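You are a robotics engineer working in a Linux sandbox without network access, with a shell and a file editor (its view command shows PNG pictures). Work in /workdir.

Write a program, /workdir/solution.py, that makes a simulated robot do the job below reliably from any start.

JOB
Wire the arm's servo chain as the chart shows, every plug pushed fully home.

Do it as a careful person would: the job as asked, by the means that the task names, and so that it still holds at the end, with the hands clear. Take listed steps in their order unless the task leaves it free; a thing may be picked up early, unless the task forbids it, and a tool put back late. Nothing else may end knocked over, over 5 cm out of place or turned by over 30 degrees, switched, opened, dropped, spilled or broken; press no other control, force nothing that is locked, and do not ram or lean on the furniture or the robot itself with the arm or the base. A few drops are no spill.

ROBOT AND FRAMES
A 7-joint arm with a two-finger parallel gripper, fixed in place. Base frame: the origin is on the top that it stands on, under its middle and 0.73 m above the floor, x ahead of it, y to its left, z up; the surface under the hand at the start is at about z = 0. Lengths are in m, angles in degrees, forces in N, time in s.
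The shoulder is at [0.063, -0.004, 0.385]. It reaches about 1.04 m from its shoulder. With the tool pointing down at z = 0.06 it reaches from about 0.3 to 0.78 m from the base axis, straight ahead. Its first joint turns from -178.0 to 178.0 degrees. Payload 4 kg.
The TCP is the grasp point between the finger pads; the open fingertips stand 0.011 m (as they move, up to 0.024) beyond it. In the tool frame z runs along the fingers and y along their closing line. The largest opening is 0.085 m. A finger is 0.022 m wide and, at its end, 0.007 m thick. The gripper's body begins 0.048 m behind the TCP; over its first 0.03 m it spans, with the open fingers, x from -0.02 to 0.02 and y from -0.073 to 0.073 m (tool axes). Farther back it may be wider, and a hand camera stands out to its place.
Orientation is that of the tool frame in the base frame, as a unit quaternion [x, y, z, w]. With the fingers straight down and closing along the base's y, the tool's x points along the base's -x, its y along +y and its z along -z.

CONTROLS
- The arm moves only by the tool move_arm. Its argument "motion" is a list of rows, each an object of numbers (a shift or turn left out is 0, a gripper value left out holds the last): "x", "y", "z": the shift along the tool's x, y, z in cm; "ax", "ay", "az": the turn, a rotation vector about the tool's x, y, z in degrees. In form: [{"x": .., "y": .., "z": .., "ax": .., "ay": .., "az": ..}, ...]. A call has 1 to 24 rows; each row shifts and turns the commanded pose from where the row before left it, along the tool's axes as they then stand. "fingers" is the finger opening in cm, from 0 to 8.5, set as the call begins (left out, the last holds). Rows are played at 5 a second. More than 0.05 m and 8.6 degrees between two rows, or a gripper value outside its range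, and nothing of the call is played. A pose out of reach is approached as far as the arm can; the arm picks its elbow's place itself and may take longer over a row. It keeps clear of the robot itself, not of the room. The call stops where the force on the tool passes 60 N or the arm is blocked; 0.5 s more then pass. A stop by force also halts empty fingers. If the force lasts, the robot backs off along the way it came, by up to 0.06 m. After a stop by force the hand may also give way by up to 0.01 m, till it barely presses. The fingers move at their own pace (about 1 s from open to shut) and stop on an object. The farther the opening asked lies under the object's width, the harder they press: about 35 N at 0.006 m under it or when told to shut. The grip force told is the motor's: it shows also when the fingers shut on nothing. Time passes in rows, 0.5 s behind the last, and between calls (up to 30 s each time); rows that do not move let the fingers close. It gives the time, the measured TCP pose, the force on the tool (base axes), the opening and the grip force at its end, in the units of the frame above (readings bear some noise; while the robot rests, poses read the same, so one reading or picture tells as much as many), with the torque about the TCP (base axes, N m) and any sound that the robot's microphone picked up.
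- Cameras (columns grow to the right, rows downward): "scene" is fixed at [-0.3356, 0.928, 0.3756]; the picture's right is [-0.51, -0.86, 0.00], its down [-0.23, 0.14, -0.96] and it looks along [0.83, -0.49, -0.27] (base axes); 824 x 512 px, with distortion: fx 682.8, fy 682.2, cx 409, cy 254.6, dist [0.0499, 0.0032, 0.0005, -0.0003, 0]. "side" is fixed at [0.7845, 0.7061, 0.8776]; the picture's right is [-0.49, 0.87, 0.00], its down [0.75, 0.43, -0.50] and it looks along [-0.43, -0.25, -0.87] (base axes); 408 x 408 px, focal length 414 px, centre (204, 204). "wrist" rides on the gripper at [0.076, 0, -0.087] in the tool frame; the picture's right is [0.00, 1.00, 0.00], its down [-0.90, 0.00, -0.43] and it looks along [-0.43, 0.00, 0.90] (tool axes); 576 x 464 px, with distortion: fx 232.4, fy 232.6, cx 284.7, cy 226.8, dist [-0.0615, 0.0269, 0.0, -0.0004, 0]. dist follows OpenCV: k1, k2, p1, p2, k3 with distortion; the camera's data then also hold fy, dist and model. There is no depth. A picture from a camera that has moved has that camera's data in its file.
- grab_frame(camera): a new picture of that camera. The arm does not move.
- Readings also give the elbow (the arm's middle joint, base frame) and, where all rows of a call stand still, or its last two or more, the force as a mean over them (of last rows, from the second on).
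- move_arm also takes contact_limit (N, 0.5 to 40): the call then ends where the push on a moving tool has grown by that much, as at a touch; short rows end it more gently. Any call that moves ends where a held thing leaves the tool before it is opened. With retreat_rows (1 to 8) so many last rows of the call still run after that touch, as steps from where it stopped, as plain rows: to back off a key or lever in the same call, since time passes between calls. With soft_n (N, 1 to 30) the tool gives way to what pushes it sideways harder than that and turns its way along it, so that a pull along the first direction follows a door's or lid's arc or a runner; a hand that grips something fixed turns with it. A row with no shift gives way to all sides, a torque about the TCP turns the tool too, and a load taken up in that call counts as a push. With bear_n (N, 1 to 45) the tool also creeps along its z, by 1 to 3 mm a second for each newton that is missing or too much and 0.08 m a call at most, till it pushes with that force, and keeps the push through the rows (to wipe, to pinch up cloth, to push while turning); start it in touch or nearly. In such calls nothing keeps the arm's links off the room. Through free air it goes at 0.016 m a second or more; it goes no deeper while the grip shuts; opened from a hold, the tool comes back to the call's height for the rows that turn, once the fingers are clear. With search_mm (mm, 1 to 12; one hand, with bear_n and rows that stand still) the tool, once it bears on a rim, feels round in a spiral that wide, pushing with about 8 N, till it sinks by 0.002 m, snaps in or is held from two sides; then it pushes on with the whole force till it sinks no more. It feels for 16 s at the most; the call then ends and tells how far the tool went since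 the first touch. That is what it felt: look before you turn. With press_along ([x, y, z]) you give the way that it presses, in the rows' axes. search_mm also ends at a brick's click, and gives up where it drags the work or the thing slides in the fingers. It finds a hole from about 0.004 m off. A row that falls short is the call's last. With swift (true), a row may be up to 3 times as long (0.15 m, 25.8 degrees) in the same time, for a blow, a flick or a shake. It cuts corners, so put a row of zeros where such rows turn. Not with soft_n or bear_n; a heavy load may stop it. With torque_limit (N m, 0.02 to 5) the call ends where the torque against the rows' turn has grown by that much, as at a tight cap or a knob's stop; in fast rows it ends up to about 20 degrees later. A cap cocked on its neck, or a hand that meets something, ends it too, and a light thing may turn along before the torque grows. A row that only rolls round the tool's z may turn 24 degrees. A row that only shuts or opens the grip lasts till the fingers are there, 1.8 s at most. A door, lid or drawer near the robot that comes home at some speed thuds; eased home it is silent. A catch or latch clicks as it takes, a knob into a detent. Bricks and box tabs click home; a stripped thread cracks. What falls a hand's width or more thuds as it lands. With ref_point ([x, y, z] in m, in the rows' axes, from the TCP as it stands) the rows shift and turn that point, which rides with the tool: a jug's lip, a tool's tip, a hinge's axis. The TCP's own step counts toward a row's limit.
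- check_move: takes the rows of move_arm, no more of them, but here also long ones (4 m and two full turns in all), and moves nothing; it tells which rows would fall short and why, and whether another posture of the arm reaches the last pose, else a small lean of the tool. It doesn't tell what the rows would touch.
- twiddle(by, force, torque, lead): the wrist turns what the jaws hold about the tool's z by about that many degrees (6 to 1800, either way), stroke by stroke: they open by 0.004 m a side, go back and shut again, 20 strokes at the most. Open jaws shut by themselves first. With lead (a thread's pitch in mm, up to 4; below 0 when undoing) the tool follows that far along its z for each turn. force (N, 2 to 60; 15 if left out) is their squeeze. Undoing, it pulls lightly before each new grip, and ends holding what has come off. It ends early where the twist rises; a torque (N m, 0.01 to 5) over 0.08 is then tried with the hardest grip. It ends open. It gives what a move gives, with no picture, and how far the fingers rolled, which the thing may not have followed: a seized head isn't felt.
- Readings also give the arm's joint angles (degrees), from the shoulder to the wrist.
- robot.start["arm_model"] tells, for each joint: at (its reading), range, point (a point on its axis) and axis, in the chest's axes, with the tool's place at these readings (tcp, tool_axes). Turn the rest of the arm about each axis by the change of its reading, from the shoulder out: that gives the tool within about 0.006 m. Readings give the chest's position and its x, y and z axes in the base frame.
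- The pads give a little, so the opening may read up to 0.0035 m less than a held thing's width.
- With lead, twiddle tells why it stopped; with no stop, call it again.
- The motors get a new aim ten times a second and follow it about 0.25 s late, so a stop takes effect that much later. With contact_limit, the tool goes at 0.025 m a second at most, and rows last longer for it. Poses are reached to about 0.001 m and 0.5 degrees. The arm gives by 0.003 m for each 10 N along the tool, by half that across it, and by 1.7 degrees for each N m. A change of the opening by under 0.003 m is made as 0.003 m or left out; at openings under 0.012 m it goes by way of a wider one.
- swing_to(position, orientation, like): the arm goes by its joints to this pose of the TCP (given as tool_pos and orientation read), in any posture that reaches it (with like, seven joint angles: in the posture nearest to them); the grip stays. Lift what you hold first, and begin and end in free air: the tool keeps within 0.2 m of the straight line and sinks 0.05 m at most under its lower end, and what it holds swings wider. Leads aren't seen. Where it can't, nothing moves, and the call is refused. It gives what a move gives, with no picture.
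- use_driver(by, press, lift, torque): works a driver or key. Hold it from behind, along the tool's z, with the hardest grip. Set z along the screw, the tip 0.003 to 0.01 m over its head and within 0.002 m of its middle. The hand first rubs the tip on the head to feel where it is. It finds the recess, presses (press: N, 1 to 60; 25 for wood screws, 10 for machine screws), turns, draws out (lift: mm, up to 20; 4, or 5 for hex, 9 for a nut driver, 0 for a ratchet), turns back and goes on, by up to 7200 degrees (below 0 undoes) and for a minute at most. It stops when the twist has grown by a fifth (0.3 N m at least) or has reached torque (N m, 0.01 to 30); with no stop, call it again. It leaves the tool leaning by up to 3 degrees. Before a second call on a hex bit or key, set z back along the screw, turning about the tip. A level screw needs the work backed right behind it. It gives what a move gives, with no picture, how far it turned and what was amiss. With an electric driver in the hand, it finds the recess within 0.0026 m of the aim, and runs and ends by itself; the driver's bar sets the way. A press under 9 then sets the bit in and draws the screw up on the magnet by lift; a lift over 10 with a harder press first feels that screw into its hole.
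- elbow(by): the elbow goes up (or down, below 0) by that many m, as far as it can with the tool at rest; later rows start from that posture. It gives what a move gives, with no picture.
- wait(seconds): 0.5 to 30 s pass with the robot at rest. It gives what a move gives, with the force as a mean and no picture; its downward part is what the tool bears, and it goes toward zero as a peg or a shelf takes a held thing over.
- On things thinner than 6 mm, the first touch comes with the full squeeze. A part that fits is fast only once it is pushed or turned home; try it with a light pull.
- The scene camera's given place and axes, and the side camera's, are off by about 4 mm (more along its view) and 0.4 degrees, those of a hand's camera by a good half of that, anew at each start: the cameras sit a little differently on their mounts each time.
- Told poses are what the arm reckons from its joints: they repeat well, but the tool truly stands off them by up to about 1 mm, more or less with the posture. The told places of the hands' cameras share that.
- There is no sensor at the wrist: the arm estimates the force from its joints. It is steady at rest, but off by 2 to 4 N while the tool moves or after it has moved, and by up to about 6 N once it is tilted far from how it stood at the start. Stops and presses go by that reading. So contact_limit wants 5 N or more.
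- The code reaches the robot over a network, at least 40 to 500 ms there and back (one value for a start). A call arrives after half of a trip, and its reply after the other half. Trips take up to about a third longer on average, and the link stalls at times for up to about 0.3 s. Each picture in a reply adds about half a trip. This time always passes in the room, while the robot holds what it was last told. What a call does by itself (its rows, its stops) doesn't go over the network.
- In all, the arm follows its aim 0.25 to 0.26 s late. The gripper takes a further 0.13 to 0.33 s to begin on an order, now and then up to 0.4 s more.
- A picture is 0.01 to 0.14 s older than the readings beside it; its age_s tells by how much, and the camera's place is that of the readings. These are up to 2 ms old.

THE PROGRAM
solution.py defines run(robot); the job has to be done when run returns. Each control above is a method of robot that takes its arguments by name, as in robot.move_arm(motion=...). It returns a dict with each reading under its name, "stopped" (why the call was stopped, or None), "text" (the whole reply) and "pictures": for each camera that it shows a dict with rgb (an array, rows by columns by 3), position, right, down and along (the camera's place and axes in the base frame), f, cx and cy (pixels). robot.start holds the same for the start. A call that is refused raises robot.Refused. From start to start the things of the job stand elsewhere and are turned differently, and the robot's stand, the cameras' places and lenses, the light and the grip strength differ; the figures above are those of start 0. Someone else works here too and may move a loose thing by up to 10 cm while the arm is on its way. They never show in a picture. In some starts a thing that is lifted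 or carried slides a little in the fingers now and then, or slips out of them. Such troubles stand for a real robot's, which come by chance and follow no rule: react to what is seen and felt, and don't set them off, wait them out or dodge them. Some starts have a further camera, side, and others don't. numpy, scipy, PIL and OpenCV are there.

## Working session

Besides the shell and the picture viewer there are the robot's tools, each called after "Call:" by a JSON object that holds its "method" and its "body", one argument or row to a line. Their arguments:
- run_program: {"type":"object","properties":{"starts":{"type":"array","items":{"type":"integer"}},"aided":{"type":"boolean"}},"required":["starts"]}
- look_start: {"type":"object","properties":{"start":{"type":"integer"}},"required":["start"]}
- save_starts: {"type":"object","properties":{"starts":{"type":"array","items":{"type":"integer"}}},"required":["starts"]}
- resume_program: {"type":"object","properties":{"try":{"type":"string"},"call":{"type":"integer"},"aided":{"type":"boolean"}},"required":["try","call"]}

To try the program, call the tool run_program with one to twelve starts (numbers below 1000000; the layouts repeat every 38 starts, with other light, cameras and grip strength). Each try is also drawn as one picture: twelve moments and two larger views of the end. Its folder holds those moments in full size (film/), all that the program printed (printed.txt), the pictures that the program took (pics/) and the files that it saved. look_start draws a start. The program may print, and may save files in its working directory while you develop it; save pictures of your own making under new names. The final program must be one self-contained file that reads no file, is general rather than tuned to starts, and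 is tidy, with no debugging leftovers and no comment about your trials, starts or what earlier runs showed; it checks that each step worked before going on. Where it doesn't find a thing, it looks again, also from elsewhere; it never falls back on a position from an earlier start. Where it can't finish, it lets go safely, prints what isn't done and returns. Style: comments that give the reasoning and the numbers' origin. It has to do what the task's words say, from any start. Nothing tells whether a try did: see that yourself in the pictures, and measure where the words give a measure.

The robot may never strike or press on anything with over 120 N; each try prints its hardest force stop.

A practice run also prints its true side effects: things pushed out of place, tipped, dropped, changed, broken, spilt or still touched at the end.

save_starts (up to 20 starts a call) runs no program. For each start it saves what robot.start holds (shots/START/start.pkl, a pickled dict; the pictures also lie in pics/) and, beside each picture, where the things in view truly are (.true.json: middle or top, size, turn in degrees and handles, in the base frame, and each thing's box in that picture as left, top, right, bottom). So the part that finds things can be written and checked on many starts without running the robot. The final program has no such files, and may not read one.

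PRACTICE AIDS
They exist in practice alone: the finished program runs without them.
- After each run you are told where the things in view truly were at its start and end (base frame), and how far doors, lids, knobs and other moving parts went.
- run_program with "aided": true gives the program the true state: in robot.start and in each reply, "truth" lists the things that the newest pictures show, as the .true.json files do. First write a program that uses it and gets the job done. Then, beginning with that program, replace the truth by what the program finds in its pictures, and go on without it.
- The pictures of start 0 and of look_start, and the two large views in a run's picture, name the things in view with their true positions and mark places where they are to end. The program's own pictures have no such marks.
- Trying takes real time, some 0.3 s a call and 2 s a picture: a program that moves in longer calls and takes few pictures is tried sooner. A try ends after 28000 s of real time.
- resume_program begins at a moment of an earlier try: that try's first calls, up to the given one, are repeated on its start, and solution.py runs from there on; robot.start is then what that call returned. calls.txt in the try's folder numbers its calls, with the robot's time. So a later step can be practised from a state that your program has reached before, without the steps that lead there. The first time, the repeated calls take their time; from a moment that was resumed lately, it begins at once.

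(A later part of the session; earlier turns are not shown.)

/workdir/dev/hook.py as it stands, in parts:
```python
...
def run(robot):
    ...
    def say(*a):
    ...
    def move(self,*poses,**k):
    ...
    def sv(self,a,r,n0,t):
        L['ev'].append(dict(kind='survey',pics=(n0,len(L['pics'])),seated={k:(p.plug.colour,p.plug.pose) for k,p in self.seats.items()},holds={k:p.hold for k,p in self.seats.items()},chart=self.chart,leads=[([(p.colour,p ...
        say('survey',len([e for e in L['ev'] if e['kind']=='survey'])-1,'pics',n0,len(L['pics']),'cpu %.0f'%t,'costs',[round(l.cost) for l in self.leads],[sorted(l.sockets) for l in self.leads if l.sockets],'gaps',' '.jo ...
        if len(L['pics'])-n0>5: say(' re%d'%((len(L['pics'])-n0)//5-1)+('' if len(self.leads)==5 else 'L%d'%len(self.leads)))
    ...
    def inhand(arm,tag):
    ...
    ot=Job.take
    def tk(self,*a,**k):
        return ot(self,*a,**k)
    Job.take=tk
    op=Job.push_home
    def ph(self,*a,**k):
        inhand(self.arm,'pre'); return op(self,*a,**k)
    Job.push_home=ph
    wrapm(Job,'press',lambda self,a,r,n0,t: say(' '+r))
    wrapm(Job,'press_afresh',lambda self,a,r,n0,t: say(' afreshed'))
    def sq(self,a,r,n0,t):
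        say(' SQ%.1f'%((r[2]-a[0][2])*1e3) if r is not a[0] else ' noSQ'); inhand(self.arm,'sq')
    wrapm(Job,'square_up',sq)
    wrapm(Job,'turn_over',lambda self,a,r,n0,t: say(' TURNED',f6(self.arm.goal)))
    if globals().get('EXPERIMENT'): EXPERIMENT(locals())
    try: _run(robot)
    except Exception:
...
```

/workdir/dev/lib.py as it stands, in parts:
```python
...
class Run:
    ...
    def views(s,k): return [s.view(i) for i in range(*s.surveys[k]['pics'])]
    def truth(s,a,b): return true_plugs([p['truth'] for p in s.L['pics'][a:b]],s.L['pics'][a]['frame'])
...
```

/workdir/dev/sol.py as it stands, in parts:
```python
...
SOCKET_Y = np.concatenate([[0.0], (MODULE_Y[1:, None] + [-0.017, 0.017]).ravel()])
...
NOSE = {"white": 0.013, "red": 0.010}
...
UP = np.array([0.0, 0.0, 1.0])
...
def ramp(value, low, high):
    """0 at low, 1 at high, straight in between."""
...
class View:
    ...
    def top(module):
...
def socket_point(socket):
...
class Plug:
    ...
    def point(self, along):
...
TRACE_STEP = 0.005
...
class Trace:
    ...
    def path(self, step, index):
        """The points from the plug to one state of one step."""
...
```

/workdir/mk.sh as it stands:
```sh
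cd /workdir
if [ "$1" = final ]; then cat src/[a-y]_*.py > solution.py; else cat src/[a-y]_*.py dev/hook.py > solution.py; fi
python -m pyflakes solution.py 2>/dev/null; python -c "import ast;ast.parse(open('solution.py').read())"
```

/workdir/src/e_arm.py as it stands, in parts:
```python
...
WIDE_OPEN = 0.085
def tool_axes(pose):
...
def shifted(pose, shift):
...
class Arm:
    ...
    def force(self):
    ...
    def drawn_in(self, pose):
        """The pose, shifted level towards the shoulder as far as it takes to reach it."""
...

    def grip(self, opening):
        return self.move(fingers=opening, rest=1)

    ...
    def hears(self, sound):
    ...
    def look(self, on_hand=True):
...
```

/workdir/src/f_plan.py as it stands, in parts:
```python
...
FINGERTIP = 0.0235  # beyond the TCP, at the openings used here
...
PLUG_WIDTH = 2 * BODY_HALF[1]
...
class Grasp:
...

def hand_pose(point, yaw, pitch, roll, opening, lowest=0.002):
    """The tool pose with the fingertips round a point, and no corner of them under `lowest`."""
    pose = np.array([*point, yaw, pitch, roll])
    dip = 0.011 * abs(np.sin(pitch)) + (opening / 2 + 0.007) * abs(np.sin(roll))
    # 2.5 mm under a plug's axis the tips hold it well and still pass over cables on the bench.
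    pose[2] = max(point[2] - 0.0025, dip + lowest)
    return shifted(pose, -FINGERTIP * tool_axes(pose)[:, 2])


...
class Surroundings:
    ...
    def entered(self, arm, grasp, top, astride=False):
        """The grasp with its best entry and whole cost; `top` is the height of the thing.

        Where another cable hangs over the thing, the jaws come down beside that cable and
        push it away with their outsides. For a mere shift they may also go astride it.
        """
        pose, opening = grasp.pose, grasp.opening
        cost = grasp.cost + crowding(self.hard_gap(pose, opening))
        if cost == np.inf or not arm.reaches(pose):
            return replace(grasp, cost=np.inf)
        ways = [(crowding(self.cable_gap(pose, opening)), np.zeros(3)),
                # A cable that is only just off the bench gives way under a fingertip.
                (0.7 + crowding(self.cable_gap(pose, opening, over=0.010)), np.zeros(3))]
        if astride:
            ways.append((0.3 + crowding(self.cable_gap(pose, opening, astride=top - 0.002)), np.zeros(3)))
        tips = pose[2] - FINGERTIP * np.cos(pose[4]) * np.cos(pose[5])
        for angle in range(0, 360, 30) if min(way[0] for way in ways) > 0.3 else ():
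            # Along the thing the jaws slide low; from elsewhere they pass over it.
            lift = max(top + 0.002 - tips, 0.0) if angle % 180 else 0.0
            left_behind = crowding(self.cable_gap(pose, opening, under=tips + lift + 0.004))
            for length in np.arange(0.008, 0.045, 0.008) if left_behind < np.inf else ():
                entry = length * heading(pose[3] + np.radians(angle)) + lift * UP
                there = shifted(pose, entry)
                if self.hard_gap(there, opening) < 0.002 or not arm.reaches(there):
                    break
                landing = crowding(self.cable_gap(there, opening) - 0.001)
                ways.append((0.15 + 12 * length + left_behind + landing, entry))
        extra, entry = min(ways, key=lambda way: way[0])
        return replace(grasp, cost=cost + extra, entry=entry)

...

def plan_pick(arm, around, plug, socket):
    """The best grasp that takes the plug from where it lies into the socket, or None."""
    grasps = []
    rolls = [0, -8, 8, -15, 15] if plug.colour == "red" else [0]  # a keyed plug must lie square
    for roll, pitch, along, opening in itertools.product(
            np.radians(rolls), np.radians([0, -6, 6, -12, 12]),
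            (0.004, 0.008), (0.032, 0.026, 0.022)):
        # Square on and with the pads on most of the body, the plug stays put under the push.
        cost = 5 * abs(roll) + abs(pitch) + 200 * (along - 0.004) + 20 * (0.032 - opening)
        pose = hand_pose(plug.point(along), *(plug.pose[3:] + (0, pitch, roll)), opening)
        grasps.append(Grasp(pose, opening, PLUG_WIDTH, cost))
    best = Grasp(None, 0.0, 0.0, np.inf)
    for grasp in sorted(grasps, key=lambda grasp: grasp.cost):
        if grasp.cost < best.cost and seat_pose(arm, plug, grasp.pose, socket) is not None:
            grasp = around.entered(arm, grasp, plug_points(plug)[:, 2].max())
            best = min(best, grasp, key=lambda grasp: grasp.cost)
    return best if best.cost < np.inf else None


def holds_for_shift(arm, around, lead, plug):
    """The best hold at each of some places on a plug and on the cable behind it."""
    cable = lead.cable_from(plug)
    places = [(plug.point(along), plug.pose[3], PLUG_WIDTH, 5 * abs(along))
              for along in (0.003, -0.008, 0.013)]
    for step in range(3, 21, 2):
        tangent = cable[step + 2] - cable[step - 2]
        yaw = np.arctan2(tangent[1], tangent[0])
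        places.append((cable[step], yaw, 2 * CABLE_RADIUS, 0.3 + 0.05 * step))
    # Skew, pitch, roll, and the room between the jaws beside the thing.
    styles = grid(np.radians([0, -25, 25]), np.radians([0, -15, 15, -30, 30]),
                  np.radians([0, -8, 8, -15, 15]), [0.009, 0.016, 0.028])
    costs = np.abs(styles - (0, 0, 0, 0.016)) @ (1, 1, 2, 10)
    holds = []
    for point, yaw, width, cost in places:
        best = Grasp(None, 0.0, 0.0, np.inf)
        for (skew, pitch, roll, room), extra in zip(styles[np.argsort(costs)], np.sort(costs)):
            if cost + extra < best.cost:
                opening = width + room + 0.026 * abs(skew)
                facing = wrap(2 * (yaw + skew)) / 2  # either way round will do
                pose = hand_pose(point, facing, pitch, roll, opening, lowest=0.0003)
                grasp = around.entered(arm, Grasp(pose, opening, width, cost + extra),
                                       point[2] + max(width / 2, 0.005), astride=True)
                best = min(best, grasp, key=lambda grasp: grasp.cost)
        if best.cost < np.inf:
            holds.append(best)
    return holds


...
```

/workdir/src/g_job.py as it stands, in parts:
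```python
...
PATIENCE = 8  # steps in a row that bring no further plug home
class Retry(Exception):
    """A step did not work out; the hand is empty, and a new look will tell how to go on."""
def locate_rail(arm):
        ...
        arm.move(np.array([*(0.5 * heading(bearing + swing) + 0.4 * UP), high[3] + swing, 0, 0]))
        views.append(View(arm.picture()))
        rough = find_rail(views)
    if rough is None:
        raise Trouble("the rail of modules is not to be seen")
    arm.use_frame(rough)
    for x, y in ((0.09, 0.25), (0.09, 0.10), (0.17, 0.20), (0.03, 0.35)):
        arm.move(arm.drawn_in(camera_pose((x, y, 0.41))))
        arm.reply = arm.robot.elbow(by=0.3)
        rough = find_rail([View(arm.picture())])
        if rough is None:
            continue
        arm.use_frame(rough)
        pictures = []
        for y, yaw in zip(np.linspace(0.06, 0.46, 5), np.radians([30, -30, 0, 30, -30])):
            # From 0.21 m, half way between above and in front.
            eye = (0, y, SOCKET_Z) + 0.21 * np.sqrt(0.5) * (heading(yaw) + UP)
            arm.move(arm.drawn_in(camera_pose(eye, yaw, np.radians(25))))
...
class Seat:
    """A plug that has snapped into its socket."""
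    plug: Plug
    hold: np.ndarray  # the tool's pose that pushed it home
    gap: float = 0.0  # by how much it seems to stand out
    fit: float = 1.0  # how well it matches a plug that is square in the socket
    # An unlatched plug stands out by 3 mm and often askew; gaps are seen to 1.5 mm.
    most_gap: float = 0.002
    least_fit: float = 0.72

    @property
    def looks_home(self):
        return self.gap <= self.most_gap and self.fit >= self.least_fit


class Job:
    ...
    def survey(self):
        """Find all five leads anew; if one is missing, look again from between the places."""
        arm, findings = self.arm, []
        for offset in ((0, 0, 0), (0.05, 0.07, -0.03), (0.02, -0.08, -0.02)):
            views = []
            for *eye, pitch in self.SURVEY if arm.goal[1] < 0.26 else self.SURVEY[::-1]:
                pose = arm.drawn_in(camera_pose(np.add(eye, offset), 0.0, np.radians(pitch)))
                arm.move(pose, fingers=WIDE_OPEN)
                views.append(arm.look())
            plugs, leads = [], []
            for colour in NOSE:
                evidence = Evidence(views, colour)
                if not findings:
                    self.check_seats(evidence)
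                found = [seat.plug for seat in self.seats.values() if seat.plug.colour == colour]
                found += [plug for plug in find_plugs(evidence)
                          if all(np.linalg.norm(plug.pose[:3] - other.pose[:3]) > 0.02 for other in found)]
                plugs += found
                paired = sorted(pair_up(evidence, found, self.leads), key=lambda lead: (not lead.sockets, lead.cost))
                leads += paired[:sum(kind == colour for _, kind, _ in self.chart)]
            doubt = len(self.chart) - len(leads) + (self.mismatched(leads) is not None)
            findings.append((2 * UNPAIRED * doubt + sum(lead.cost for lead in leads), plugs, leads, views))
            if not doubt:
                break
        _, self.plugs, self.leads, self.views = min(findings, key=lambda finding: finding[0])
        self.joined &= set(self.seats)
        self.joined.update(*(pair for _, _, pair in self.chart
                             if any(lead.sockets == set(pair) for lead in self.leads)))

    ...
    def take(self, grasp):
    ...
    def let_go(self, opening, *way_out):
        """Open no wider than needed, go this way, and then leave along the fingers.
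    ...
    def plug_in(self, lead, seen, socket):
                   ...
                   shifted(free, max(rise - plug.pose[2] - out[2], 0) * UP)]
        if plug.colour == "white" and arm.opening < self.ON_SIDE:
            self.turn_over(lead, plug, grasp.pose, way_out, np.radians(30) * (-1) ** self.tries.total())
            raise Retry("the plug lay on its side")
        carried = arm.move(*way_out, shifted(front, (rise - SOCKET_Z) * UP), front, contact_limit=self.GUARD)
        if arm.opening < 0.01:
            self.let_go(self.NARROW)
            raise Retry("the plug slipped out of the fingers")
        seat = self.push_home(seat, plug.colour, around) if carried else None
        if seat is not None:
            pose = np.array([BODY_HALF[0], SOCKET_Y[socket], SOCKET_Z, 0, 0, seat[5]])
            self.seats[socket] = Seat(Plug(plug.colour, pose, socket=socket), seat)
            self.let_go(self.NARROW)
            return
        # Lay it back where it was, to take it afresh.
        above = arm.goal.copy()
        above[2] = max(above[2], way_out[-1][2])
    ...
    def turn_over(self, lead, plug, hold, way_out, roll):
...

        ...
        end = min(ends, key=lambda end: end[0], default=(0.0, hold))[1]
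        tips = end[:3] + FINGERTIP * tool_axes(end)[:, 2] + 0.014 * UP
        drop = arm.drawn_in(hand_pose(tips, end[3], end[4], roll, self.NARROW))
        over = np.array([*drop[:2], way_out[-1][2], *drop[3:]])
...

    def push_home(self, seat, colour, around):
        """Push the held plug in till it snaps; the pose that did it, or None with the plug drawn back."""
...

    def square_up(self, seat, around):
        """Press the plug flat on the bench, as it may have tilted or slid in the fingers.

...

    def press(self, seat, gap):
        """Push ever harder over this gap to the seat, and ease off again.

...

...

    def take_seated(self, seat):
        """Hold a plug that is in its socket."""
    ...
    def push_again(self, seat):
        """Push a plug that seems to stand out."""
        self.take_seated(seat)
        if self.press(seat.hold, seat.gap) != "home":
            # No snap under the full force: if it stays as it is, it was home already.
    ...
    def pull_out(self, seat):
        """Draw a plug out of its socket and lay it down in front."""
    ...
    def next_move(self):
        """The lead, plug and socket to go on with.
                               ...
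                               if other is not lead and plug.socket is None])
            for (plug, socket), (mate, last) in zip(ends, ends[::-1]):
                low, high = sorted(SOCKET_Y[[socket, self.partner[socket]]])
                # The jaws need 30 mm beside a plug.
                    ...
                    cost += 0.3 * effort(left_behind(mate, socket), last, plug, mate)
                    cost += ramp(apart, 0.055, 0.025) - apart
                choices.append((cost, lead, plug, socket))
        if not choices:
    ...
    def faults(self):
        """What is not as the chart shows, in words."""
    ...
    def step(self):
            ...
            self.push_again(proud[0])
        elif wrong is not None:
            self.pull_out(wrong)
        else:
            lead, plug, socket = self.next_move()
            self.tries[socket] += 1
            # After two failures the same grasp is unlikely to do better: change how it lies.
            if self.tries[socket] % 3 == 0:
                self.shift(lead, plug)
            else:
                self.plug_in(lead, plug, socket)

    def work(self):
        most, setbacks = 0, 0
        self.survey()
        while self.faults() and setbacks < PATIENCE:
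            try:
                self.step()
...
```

```bash
cd /workdir/dev; cat > t23.py <<'E'
from lib import *
import re
for d in sys.argv[1:]:
    n=os.path.basename(d); r=Run(n); lines=[l for l in open(r.d+'/trace.txt') if ' survey ' in l]
    for s in range(10):
        hist=[]
        for e,l in zip(r.surveys,lines):
            if s not in e['seated']: continue
            t=[p for p in r.truth(*e['pics']) if p[1][0]<0.03 and abs(p[1][1]-SOCKET_Y[s])<0.012 and p[1][2]>0.03]
            m=re.search(r' %d:(\S+)'%s,l.split('gaps')[1])
            if t: hist.append((round(t[0][1][0]*1e3-13,1),round(np.degrees(t[0][2])),round(t[0][3]-90),m.group(1)))
        if hist and (len({h[:3] for h in hist})>1 and (max(abs(h[1]-hist[0][1]) for h in hist)>1 or max(abs(h[2]-hist[0][2]) for h in hist)>1 or np.ptp([h[0] for h in hist])>1.2) or max(abs(h[1]) for h in hist)>1 or max(abs(h[2]) for h in hist)>1):
            print(n,s,' '.join('%s,y%d,t%d[%s]'%h for h in hist))
E
python t23.py ../runs/022_* ../runs/023_* ../runs/015_*
```

```text
022_start12 4 0.6,y0,t2[0.0/0.90] 0.6,y0,t2[0.0/0.91] 0.6,y0,t2[0.0/0.91] 0.6,y0,t2[0.5/0.91] 0.6,y0,t2[0.5/0.88] 0.6,y0,t2[0.0/0.90] 0.6,y0,t2[0.0/0.91] 0.6,y0,t2[0.0/0.89]
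022_start12 8 0.3,y0,t2[0.0/0.92] 0.3,y0,t1[0.0/0.92] 0.3,y0,t1[0.5/0.92] 0.3,y0,t1[0.0/0.92] 0.3,y0,t1[0.0/0.93] 0.3,y0,t1[0.0/0.92]
022_start15 0 0.8,y0,t2[0.0/0.89]
022_start15 1 -0.2,y0,t0[0.0/0.94] -0.2,y2,t1[0.0/0.94] -0.2,y2,t0[0.5/0.92] -0.2,y2,t0[0.5/0.87] -0.2,y1,t1[0.5/0.93]
022_start15 2 0.4,y0,t2[0.0/0.90] 0.4,y0,t2[0.0/0.87] 0.4,y0,t1[0.0/0.88] 0.4,y0,t1[0.0/0.89] 0.4,y0,t1[0.0/0.90] 0.4,y2,t0[0.0/0.90] 0.4,y2,t0[0.0/0.88] 0.4,y2,t0[0.0/0.89] 0.4,y2,t0[0.0/0.86] 0.4,y2,t0[0.0/0.91]
022_start16 0 0.3,y0,t-2[0.0/0.90]
022_start2 4 0.5,y0,t-2[0.0/0.90] 0.5,y0,t-1[0.0/0.90] 0.5,y0,t-1[0.0/0.90] 0.5,y0,t-1[0.0/0.90] 0.5,y0,t-1[0.0/0.90]
022_start22 6 1.6,y0,t2[2.0/0.92] 1.6,y0,t2[2.0/0.93] 1.6,y0,t2[2.0/0.93] 1.6,y0,t2[2.0/0.92] 1.6,y0,t2[2.0/0.92] 1.6,y0,t1[0.5/0.87] 1.6,y0,t1[0.5/0.86]
022_start24 1 0.1,y0,t-3[0.5/0.88] 0.1,y0,t-3[2.0/0.90] 0.1,y0,t-3[0.5/0.88] 0.1,y0,t-3[0.5/0.89]
022_start24 3 -1.2,y0,t2[0.5/0.94] -1.2,y0,t2[0.5/0.94] -1.2,y0,t2[0.5/0.94] -0.5,y-1,t1[2.0/0.91] -0.5,y-1,t1[2.0/0.90] -0.5,y0,t1[0.5/0.91] -0.5,y0,t1[0.5/0.90] -0.5,y0,t1[2.0/0.90] -0.5,y0,t1[0.0/0.91]
022_start24 4 -0.5,y0,t2[0.5/0.91] -0.5,y0,t2[0.5/0.92] -0.5,y0,t2[0.5/0.91] -0.5,y0,t2[0.5/0.92] -0.5,y0,t2[0.5/0.92] -0.5,y0,t2[0.5/0.92]
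022_start24 5 -0.4,y0,t2[0.5/0.91] -0.4,y0,t1[0.0/0.91] -0.4,y0,t1[0.5/0.91] -0.4,y0,t1[0.0/0.91] -0.4,y0,t1[0.5/0.92] -0.4,y-1,t1[0.0/0.91] -0.4,y-1,t1[0.5/0.91] -0.4,y-1,t1[0.0/0.92]
022_start24 8 -0.4,y0,t2[0.5/0.93] -0.4,y0,t2[0.5/0.92]
023_start25 1 1.1,y0,t3[1.5/0.91] 1.1,y0,t3[1.5/0.90] 1.1,y0,t3[1.5/0.90] 1.1,y0,t3[1.5/0.91] 1.1,y0,t3[1.0/0.91] 1.1,y0,t3[1.5/0.90] 1.1,y0,t3[1.0/0.90] 1.1,y0,t3[1.0/0.90] 1.1,y0,t3[1.5/0.90]
023_start29 0 1.9,y0,t-3[0.5/0.89] 1.9,y0,t-2[0.5/0.89] 1.9,y0,t-2[0.5/0.89] 1.9,y0,t-2[0.5/0.90] 1.9,y0,t-2[1.5/0.90] 1.9,y0,t-1[0.5/0.90] 1.9,y0,t-1[0.5/0.90] 1.9,y0,t-1[0.5/0.90]
023_start29 3 1.2,y0,t0[2.0/0.92] 1.2,y0,t0[0.0/0.92] 1.2,y0,t0[2.0/0.92] 1.2,y0,t0[2.0/0.91] 1.2,y0,t0[2.0/0.85] 1.2,y0,t0[0.5/0.85] 1.2,y0,t0[2.0/0.87] 1.2,y0,t0[0.5/0.85] 2.2,y-4,t0[2.0/0.78] 2.2,y-4,t1[2.0/0.76] 2.2,y-3,t1[2.0/0.77] 2.2,y-3,t1[2.0/0.80] 2.2,y-3,t1[2.0/0.76] 2.2,y-3,t1[2.0/0.79]
023_start29 6 1.0,y0,t0[2.0/0.93] 1.0,y0,t0[0.0/0.88] 1.0,y0,t0[0.0/0.89] 1.0,y0,t0[0.0/0.89] 1.0,y0,t0[0.0/0.89] 1.0,y0,t0[0.0/0.87] 1.0,y0,t0[0.0/0.89] 1.0,y0,t0[0.0/0.89] 2.0,y-4,t1[2.0/0.77] 2.0,y-4,t1[2.0/0.77] 2.0,y-4,t1[2.0/0.79] 2.0,y-4,t1[2.0/0.79] 2.0,y-4,t1[2.0/0.79]
023_start32 1 0.3,y0,t-1[0.5/0.92] 0.3,y0,t0[0.5/0.92] 0.3,y0,t0[0.0/0.91] 0.3,y0,t0[0.0/0.92] 0.3,y0,t0[0.0/0.92] 0.3,y0,t1[0.0/0.89] 0.3,y0,t1[0.0/0.91] 0.3,y0,t1[0.0/0.91] 0.3,y0,t1[0.0/0.92]
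023_start34 7 0.7,y0,t0[0.0/0.94] 0.7,y0,t0[0.0/0.94] 1.7,y4,t2[1.5/0.82] 1.7,y-1,t1[0.5/0.79] 1.7,y0,t3[2.0/0.94] 1.7,y-1,t2[2.0/0.93]
015_start2 7 -0.7,y0,t0[0.0/0.77] 0.3,y3,t0[2.0/0.76] 1.3,y4,t0[2.0/0.78] 1.3,y4,t0[2.0/0.80] 1.3,y3,t0[4.0/0.59] 1.3,y3,t0[4.0/0.63] 1.3,y3,t0[1.5/0.81] 1.3,y3,t0[2.0/0.78] 1.3,y3,t0[1.5/0.76] 1.3,y3,t0[4.0/0.63] 1.3,y3,t0[4.5/0.61] 1.3,y3,t0[4.5/0.59] 1.3,y3,t0[2.0/0.84] 1.3,y0,t0[1.5/0.89] 1.3,y0,t0[1.5/0.90] 1.3,y0,t0[1.5/0.90] 1.3,y0,t0[1.5/0.90] 1.3,y0,t0[1.5/0.90] 1.3,y0,t0[1.5/0.90] 1.3,y0,t0[1.5/0.91] 1.3,y0,t0[4.5/0.74] 1.3,y0,t0[1.5/0.90] 1.3,y0,t0[1.5/0.90] 1.3,y0,t0[1.5/0.90] 1.3,y0,t0[1.5/0.90] 1.3,y0,t0[1.5/0.90] 1.3,y0,t0[1.5/0.90] 1.3,y0,t0[1.5/0.90] 1.3,y0,t0[1.5/0.90] 1.3,y0,t0[1.5/0.90] 1.3,y0,t0[1.5/0.90] 1.3,y0,t0[1.5/0.90] 1.3,y0,t0[1.5/0.91] 1.3,y0,t0[1.5/0.90]
015_start5 3 0.5,y0,t0[0.0/0.93] 0.5,y0,t0[0.0/0.93] 0.5,y0,t0[0.0/0.86] 0.5,y0,t0[0.0/0.88] 0.5,y0,t0[0.0/0.84] 1.5,y-2,t-2[0.0/0.84] 1.5,y-2,t-2[0.0/0.86] 1.5,y-2,t-2[0.0/0.87] 1.5,y-2,t-2[0.0/0.85]
015_start5 4 1.5,y0,t2[0.5/0.87] 1.5,y0,t2[0.0/0.88] 1.5,y0,t1[0.0/0.87] 1.5,y0,t1[0.0/0.88] 1.5,y0,t1[0.5/0.88] 1.5,y0,t1[0.0/0.88] 1.5,y0,t1[0.0/0.88]
015_start5 5 1.6,y0,t2[0.0/0.87] 1.6,y0,t2[0.0/0.87] 1.6,y0,t1[0.0/0.87] 1.6,y0,t1[0.0/0.88] 1.6,y0,t1[0.0/0.87]
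```

```bash
cd /workdir; grep -A7 -h 'pre#\(21\|29\|77\)' runs/023_start18/trace.txt | cut -c8-130; grep -A9 -h 'pre#69' runs/022_start20/trace.txt runs/022_start8/trace.txt | cut -c8-130;  grep -A9 -h 'pre#44' runs/022_start12/trace.txt | cut -c8-130
```

```text
 pre#21 [-7 -0 21 y-1 t90]
   mv (20.7 501.7 63.0|0 0 0) at (24.9 502.0 62.9|-0 -1 -0) F [ 6.3 -1.3 -4.6] w 16.0  
   mv (11.3 501.7 63.0|0 2 0) at (20.5 501.8 62.8|-0 -0 -0) F [14.2 -0.2 -8.6] w 16.0  
   mv (4.0 501.7 63.0|0 2 0) at (16.2 501.8 62.8|-0 0 -0) F [18.5  0.3 -9.2] w 16.0  ['heard: snap']
   mv (16.2 501.7 63.0|0 -0 0) at (16.2 501.8 62.8|0 0 -0) F [ 2.9 -1.4 -2.9] w 16.0  
 home
survey 2 pics 22 27 cpu 7 costs [8, 7, 8, 8, 8] [[8, 9]] gaps 8:0.5/0.93 9:0.0/0.85
next 6<-(87 249 8|16)

 pre#29 [-6 -0 21 y-0 t90]
   mv (20.2 331.9 62.7|0 0 -0) at (24.4 331.7 63.6|-0 -0 0) F [ 7.4 -1.7 -2.6] w 16.0  
   mv (11.7 331.9 62.7|0 2 -0) at (20.4 331.7 63.1|0 0 -0) F [14.8 -1.4 -6. ] w 16.0  
   mv (4.8 331.9 62.7|0 2 0) at (15.5 332.1 63.0|0 0 -0) F [17.9  0.7 -6.7] w 16.0  ['heard: snap']
   mv (15.5 331.9 62.7|0 -0 0) at (15.6 332.0 63.0|-0 0 -0) F [ 2.2 -2.4 -1.5] w 16.0  
 home
survey 3 pics 30 35 cpu 9 costs [7, 8, 7, 8, 8] [[6], [8, 9]] gaps 8:0.0/0.94 9:0.0/0.85 6:0.0/0.94
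next 3<-(86 211 8|42)

 pre#77 [-8 -0 22 y-0 t90]
   mv (24.0 230.1 63.2|0 6 -0) at (28.5 230.2 62.8|0 6 -0) F [ 7.5 -0.8 -3.9] w 16.0  
   mv (16.0 230.1 63.2|0 8 -0) at (24.4 229.9 62.8|0 6 -0) F [13.5 -2.1 -8. ] w 16.0  
   mv (8.6 230.1 63.2|0 8 0) at (19.6 230.3 62.7|0 6 -0) F [17.4 -1.1 -8.8] w 16.0  ['heard: snap']
   mv (19.6 230.1 63.2|0 6 0) at (19.5 230.1 62.9|0 6 0) F [ 2.9 -0.2 -3.8] w 16.0  
 home
survey 9 pics 78 83 cpu 8 costs [7, 8, 8, 8, 9] [[4], [2, 5], [8, 9], [3, 6], [0, 1]] gaps 8:0.0/0.93 9:0.0/0.84 6:0.0/0.92
next 7<-(62 381 8|-38)
 pre#69 [-6 -0 21 y0 t86]
   mv (20.4 229.9 63.0|-0 0 0) at (25.1 229.8 64.4|-0 -1 0) F [ 3.8 -0.5  0.4] w 15.9  
   mv (12.1 229.9 63.0|-0 2 0) at (22.5 229.7 64.2|-0 -0 0) F [12.3  1.9 -2.6] w 15.9  
   mv (6.3 229.9 63.0|0 2 0) at (21.8 229.4 64.2|-0 -0 0) F [18.4 -0.6 -4.7] w 15.9  
   mv (2.0 229.9 63.0|0 2 0) at (21.3 229.4 64.0|-1 -0 0) F [23.8 -2.8 -7.3] w 15.9  
   mv (-0.7 229.9 63.0|0 3 0) at (20.9 229.3 64.1|-1 -0 0) F [27.8 -2.1 -8.2] w 15.9  
   mv (-2.6 229.9 63.0|0 3 0) at (20.4 229.2 64.2|-1 -0 0) F [29.6 -3.5 -9.2] w 15.9  
   mv (20.4 229.9 63.0|0 0 0) at (20.5 229.6 63.9|-0 0 0) F [ 0.5 -1.1  3.4] w 15.9  
 stuck
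   mv (56.5 230.0 25.1|0 0 0) at (56.6 230.2 28.0|0 0 -0) F [-3.9  0.2  6.7] w 15.9  

 pre#69 [-4 1 20 y0 t84]
   mv (20.3 400.2 62.9|0 0 -0) at (23.1 400.7 64.1|-0 -0 0) F [ 4.3 -0.6 -1.6] w 16.0  
   mv (10.2 400.2 62.9|0 2 -0) at (19.4 400.7 63.7|-0 0 0) F [14.3  1.3 -5.4] w 16.0  
   mv (3.6 400.2 62.9|0 2 0) at (19.2 400.6 63.6|-1 0 0) F [22.1  1.7 -6.9] w 16.0  
   mv (-0.3 400.2 62.9|0 2 0) at (19.0 400.5 63.7|-1 0 0) F [27.2  3.  -9.5] w 16.0  
   mv (-2.7 400.2 62.9|0 3 0) at (19.0 400.4 63.9|-1 -0 0) F [ 30.2   3.9 -11.4] w 16.0  
   mv (-5.2 400.2 62.9|0 3 0) at (18.7 400.3 63.8|-1 -0 1) F [ 33.    4.  -11.7] w 16.0  
   mv (18.7 400.2 62.9|0 0 0) at (18.8 400.8 63.5|-0 1 0) F [ 0.9 -2.3 -0.1] w 16.0  
 stuck
   mv (56.4 400.0 24.7|0 0 0) at (56.0 400.0 27.8|0 0 0) F [-3.2 -0.8  6.2] w 16.0  
 pre#44 [-6 -0 22 y0 t99]
   mv (21.4 230.6 63.0|-0 -0 -0) at (27.9 229.6 62.8|0 -1 -0) F [ 8.8  0.5 -3.3] w 15.9  
   mv (16.0 230.6 63.0|0 2 0) at (28.0 229.9 62.5|0 -0 -0) F [16.   0.2 -5.8] w 15.9  
   mv (12.1 230.6 63.0|0 2 0) at (27.8 229.8 62.4|0 -0 -1) F [21.9 -0.8 -9.7] w 15.9  
   mv (9.6 230.6 63.0|0 2 0) at (27.6 230.1 62.3|1 -0 -1) F [ 25.   -1.5 -11.1] w 15.9  
   mv (7.2 230.6 63.0|0 3 0) at (27.7 230.1 62.5|1 -0 -0) F [ 27.3  -1.3 -12.1] w 15.9  
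   mv (4.2 230.6 63.0|0 3 0) at (22.7 230.2 61.7|1 -0 -0) F [ 26.3  -1.4 -12.1] w 15.9  
   mv (22.7 230.6 63.0|0 0 0) at (22.7 229.8 61.7|-0 -0 -0) F [ 1.4  0.5 -2. ] w 15.9  
 stuck
   mv (31.9 229.9 62.8|-0 1 -0) at (23.6 229.5 61.2|-0 2 -0) F [-16.6   1.3   0.3] w 15.9  
```

```bash
cd /workdir; cp -r src dev/src_v22; python - <<'E'
import re
def sub(f,a,b):
    s=open(f).read(); assert s.count(a)==1,(f,a,s.count(a)); open(f,'w').write(s.replace(a,b))
sub('src/e_arm.py','''    def grip(self, opening):''','''    def raise_elbow(self):
        """The elbow wanders to one side as the hand goes to and fro; put it back on top."""
        for _ in range(4):
            low = self.reply["elbow"][2]
            self.reply = self.robot.elbow(by=0.3)
            if self.reply["elbow"][2] < low + 0.01:
                break

    def grip(self, opening):''')
sub('src/g_job.py','''        arm.reply = arm.robot.elbow(by=0.3)
''','''        arm.raise_elbow()
''')
sub('src/g_job.py','''                arm.move(pose, fingers=WIDE_OPEN)
                views.append(arm.look())
''','''                arm.move(pose, fingers=WIDE_OPEN)
                views.append(arm.look())
                if len(views) == 2:
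                    arm.raise_elbow()
''')
sub('src/f_plan.py','''def hand_pose(point, yaw, pitch, roll, opening, lowest=0.002):''','''def hand_pose(point, yaw, pitch, roll, opening, lowest=0.0005):''')
sub('src/f_plan.py','''    """The tool pose with the fingertips round a point, and no corner of them under `lowest`."""''','''    """The tool pose with the fingertips round a point, and no corner of them under `lowest`."""''')
sub('src/f_plan.py','''                pose = hand_pose(point, facing, pitch, roll, opening, lowest=0.0003)''','''                pose = hand_pose(point, facing, pitch, roll, opening)''')
sub('src/f_plan.py','''def hand_pose(point, yaw, pitch, roll, opening, lowest=0.0005):
    """The tool pose with the fingertips round a point, and no corner of them under `lowest`."""''','''def hand_pose(point, yaw, pitch, roll, opening):
    """The tool pose with the fingertips round a point, and their corners just off the bench."""''')
sub('src/f_plan.py','''    pose[2] = max(point[2] - 0.0025, dip + lowest)
    return shifted(pose, -FINGERTIP * tool_axes(pose)[:, 2])
''','''    pose[2] = max(point[2] - 0.0025, dip + 0.0005)
    return shifted(pose, -FINGERTIP * tool_axes(pose)[:, 2])


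def fingertips(pose):
    return pose[:3] + FINGERTIP * tool_axes(pose)[:, 2]
''')
sub('src/f_plan.py','''        tips = pose[2] - FINGERTIP * np.cos(pose[4]) * np.cos(pose[5])
''','''        tips = fingertips(pose)[2]
''')
sub('src/g_job.py','''        tips = end[:3] + FINGERTIP * tool_axes(end)[:, 2] + 0.014 * UP
        drop = arm.drawn_in(hand_pose(tips, end[3], end[4], roll, self.NARROW))''','''        drop = arm.drawn_in(hand_pose(fingertips(end) + 0.014 * UP, end[3], end[4], roll, self.NARROW))''')
sub('src/f_plan.py','''        # Square on and with the pads on most of the body, the plug stays put under the push.
        cost = 5 * abs(roll) + abs(pitch) + 200 * (along - 0.004) + 20 * (0.032 - opening)
        pose = hand_pose(plug.point(along), *(plug.pose[3:] + (0, pitch, roll)), opening)
        grasps.append(Grasp(pose, opening, PLUG_WIDTH, cost))
''','''        pose = hand_pose(plug.point(along), *(plug.pose[3:] + (0, pitch, roll)), opening)
        # Square on and with the pads on most of the body, the plug stays put under the push.
        shallow = fingertips(pose)[2] - plug.point(along)[2] + 0.0025
        cost = 3 * abs(roll) + abs(pitch) + 400 * shallow + 200 * (along - 0.004) + 20 * (0.032 - opening)
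        if opening > PLUG_WIDTH * (1 + abs(roll)) + 0.003:
            grasps.append(Grasp(pose, opening, PLUG_WIDTH, cost))
''')
sub('src/f_plan.py','''def plan_pick(arm, around, plug, socket):''','''def rocked(seat, pivot, pitch):
    """The seat's pose, pitched about a point."""
    pose = seat + (0, 0, 0, 0, pitch, 0)
    pose[:3] = pivot + tool_axes(pose) @ tool_axes(seat).T @ (seat[:3] - pivot)
    return pose


def plan_pick(arm, around, plug, socket):''')
s=open('src/g_job.py').read()
a=s.index('    def push_home('); b=s.index('    def square_up(')
s=s[:a]+'''    def push_home(self, seat, socket, colour, around):
        """Push the held plug in till it snaps; the pose that did it, or None with the plug drawn back."""
        arm, nose = self.arm, NOSE[colour]
        tip = socket_point(socket) - (nose, 0, 0)
        # The socket takes a nose that is up to 2 mm off and 4 degrees askew.
        for attempt, (dy, dz) in enumerate(((0, 0), (0, 0), (0, 0.003), (0, -0.003), (0.002, 0), (-0.002, 0))):
            if attempt == 1:
                seat = self.square_up(seat, around)
            aim = shifted(seat, (0, dy, dz))
            before = shifted(aim, (nose + 0.005, 0, 0))
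            arm.move(before, step=0.01)
            aim[1:3] += (arm.goal - arm.pose)[1:3]
            outcome, gap = self.press(aim, nose, rim=nose - 0.0022)
            # A plug that is tilted in the fingers wedges; rocked the right way it slides on.
            for pitch in np.radians([6, -6, 12]):
                if outcome == "stuck":
                    outcome, gap = self.press(rocked(aim, tip, pitch), gap)
            if outcome == "stuck" and nose - gap > 0.008:
                outcome, gap = self.press_afresh(seat, gap)
            if outcome == "home":
                return seat
            arm.move(before, step=0.008)
            if outcome == "slid" or outcome == "stuck" and attempt:
                break
        return None

'''+s[b:]
a=s.index('    def press(self'); b=s.index('    def take_seated(')
s=s[:a]+'''    def press(self, seat, gap, rim=np.inf):
        """Push ever harder over this gap to the seat and ease off; the outcome and the gap left.

        The plug ends "home", "blocked" with a gap over `rim`, "stuck" inside the socket,
        or it has "slid" back between the pads.
        """
        arm, outcome = self.arm, "stuck"
        idle = arm.force[0]
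        goal = shifted(seat, (gap, 0, 0))
        # Plugs snap at 17 to 27 N; from about 30 N on they slide in the fingers.
        for wanted in (13, 18, 23, 27, 30):
            # The arm gives 0.7 mm and tips by 0.09 degrees for each N.
            goal[0] -= 0.0007 * max(wanted - (arm.force[0] - idle), 2)
            goal[4] = seat[4] + np.radians(0.09) * wanted * (wanted > 13)
            arm.move(goal.copy(), step=0.004, pressing=True)
            gap = arm.pose[0] - seat[0]
            if arm.hears("snap"):
                outcome = "home"
            elif arm.force[0] - idle > 13 and gap > rim:
                outcome = "blocked"
            elif gap < -0.003:
                outcome = "slid"
            if outcome != "stuck":
                break
        arm.move(shifted(seat, (gap, 0, 0)), step=0.005, pressing=True)
        return outcome, gap

    def press_afresh(self, seat, gap):
        """Let go of a plug that is in deep enough to stay, hold it anew and press again."""
        arm, gap = self.arm, max(gap, 0.003)
        arm.grip(PLUG_WIDTH + 0.004)
        arm.move(shifted(seat, (gap, 0, 0)), step=0.005)
        arm.grip(0.0)
        if abs(arm.opening - PLUG_WIDTH) > 0.002:
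            self.let_go(self.NARROW)
            raise Retry("the plug fell out of the socket")
        return self.press(seat, gap)

'''+s[b:]
open('src/g_job.py','w').write(s)
sub('src/g_job.py','self.push_home(seat, plug.colour, around) if carried','self.push_home(seat, socket, plug.colour, around) if carried')
sub('src/g_job.py','''        """Push a plug that seems to stand out."""
        self.take_seated(seat)
        if self.press(seat.hold, seat.gap) != "home":''','''        """Push a plug that may have been drawn out a little."""
        seat.undisturbed = True
        self.take_seated(seat)
        if self.press(seat.hold, seat.gap)[0] != "home":''')
sub('src/g_job.py','''    least_fit: float = 0.72
''','''    least_fit: float = 0.72
    undisturbed: bool = True  # no lead was handled since it was last pushed
''')
sub('src/g_job.py','''        elif wrong is not None:
            self.pull_out(wrong)
        else:
            lead, plug, socket = self.next_move()
''','''        elif wrong is not None:
            self.pull_out(wrong)
        elif not self.faults():
            # A tug on a cable can draw a plug out by 1 mm, which is too little to be seen.
            for _, seat in sorted(self.seats.items()):
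                if not seat.undisturbed:
                    self.push_again(seat)
        else:
            lead, plug, socket = self.next_move()
            for seat in self.seats.values():
                seat.undisturbed = False
''')
sub('src/g_job.py','''        while self.faults() and setbacks < PATIENCE:
''','''        while setbacks < PATIENCE and (self.faults() or not all(seat.undisturbed for seat in self.seats.values())):
''')
sub('src/g_job.py','''            for (plug, socket), (mate, last) in zip(ends, ends[::-1]):
''','''            # A lead drags along what lies across it, so the one with the shorter way goes first.
            crossed = any(distance.cdist(lead.cable[:, :2], other.cable[:, :2]).min() < TRACE_STEP
                          for other in self.leads if other is not lead and not other.sockets)
            dragging = crossed * max(abs(plug.pose[1] - SOCKET_Y[socket]) for plug, socket in ends)
            for (plug, socket), (mate, last) in zip(ends, ends[::-1]):
''')
sub('src/g_job.py','''                    cost += ramp(apart, 0.055, 0.025) - apart
''','''                    cost += ramp(apart, 0.055, 0.025) - apart + 8 * dragging
''')
sub('dev/hook.py',"say(' '+r))","say(' '+r[0]+('%.0f'%(r[1]*1e3) if r[0]!='home' else '')))")
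sub('dev/hook.py',"'cpu %.0f'%t,","'cpu %.0f'%t,'q3=%.0f'%self.arm.reply['joint angles'][2],")
sub('dev/hook.py',"""    def ph(self,*a,**k):
        inhand(self.arm,'pre'); return op(self,*a,**k)""","""    def ph(self,*a,**k):
        inhand(self.arm,'pre'); return op(self,*a,**k)""")
E
cat > tr.sh <<'E'
# only the steps that were not plain
for r in "$@"; do echo "== $r"; grep -v -e survey -e '   mv' -e ' close' /workdir/runs/$r/trace.txt | cut -c8-100 | sed 's/take p-\?0 r-\?0 o32 c0.0/take/; s/plug_in RETRY.*//; s/ pics.*//' | tr '\n' ';' | sed -E 's/ take( p-?[0-9]+ r-?[0-9]+ o26 c[01].[0-9])? w1[56].[0-9]; stuck-?[01]; AGAIN[0-9] g[0-9.]+;//g' | sed 's/next /\n/g' | sed 's/ y-\?[012] t\(8[89]\|9[0-4]\)\]/]/g' | grep -v -E '^[0-9]+<-[^;]*; take( p-?[0-9]+ r-?0 o[0-9]+ c0.[0-4])? w1[56].[0-9];( pre#[0-9]+ \[-?[0-9] -?[01] (19|2[0123])\];)? home;$' | cut -c1-330; done
E
sh mk.sh
```

```text
(no output)
```

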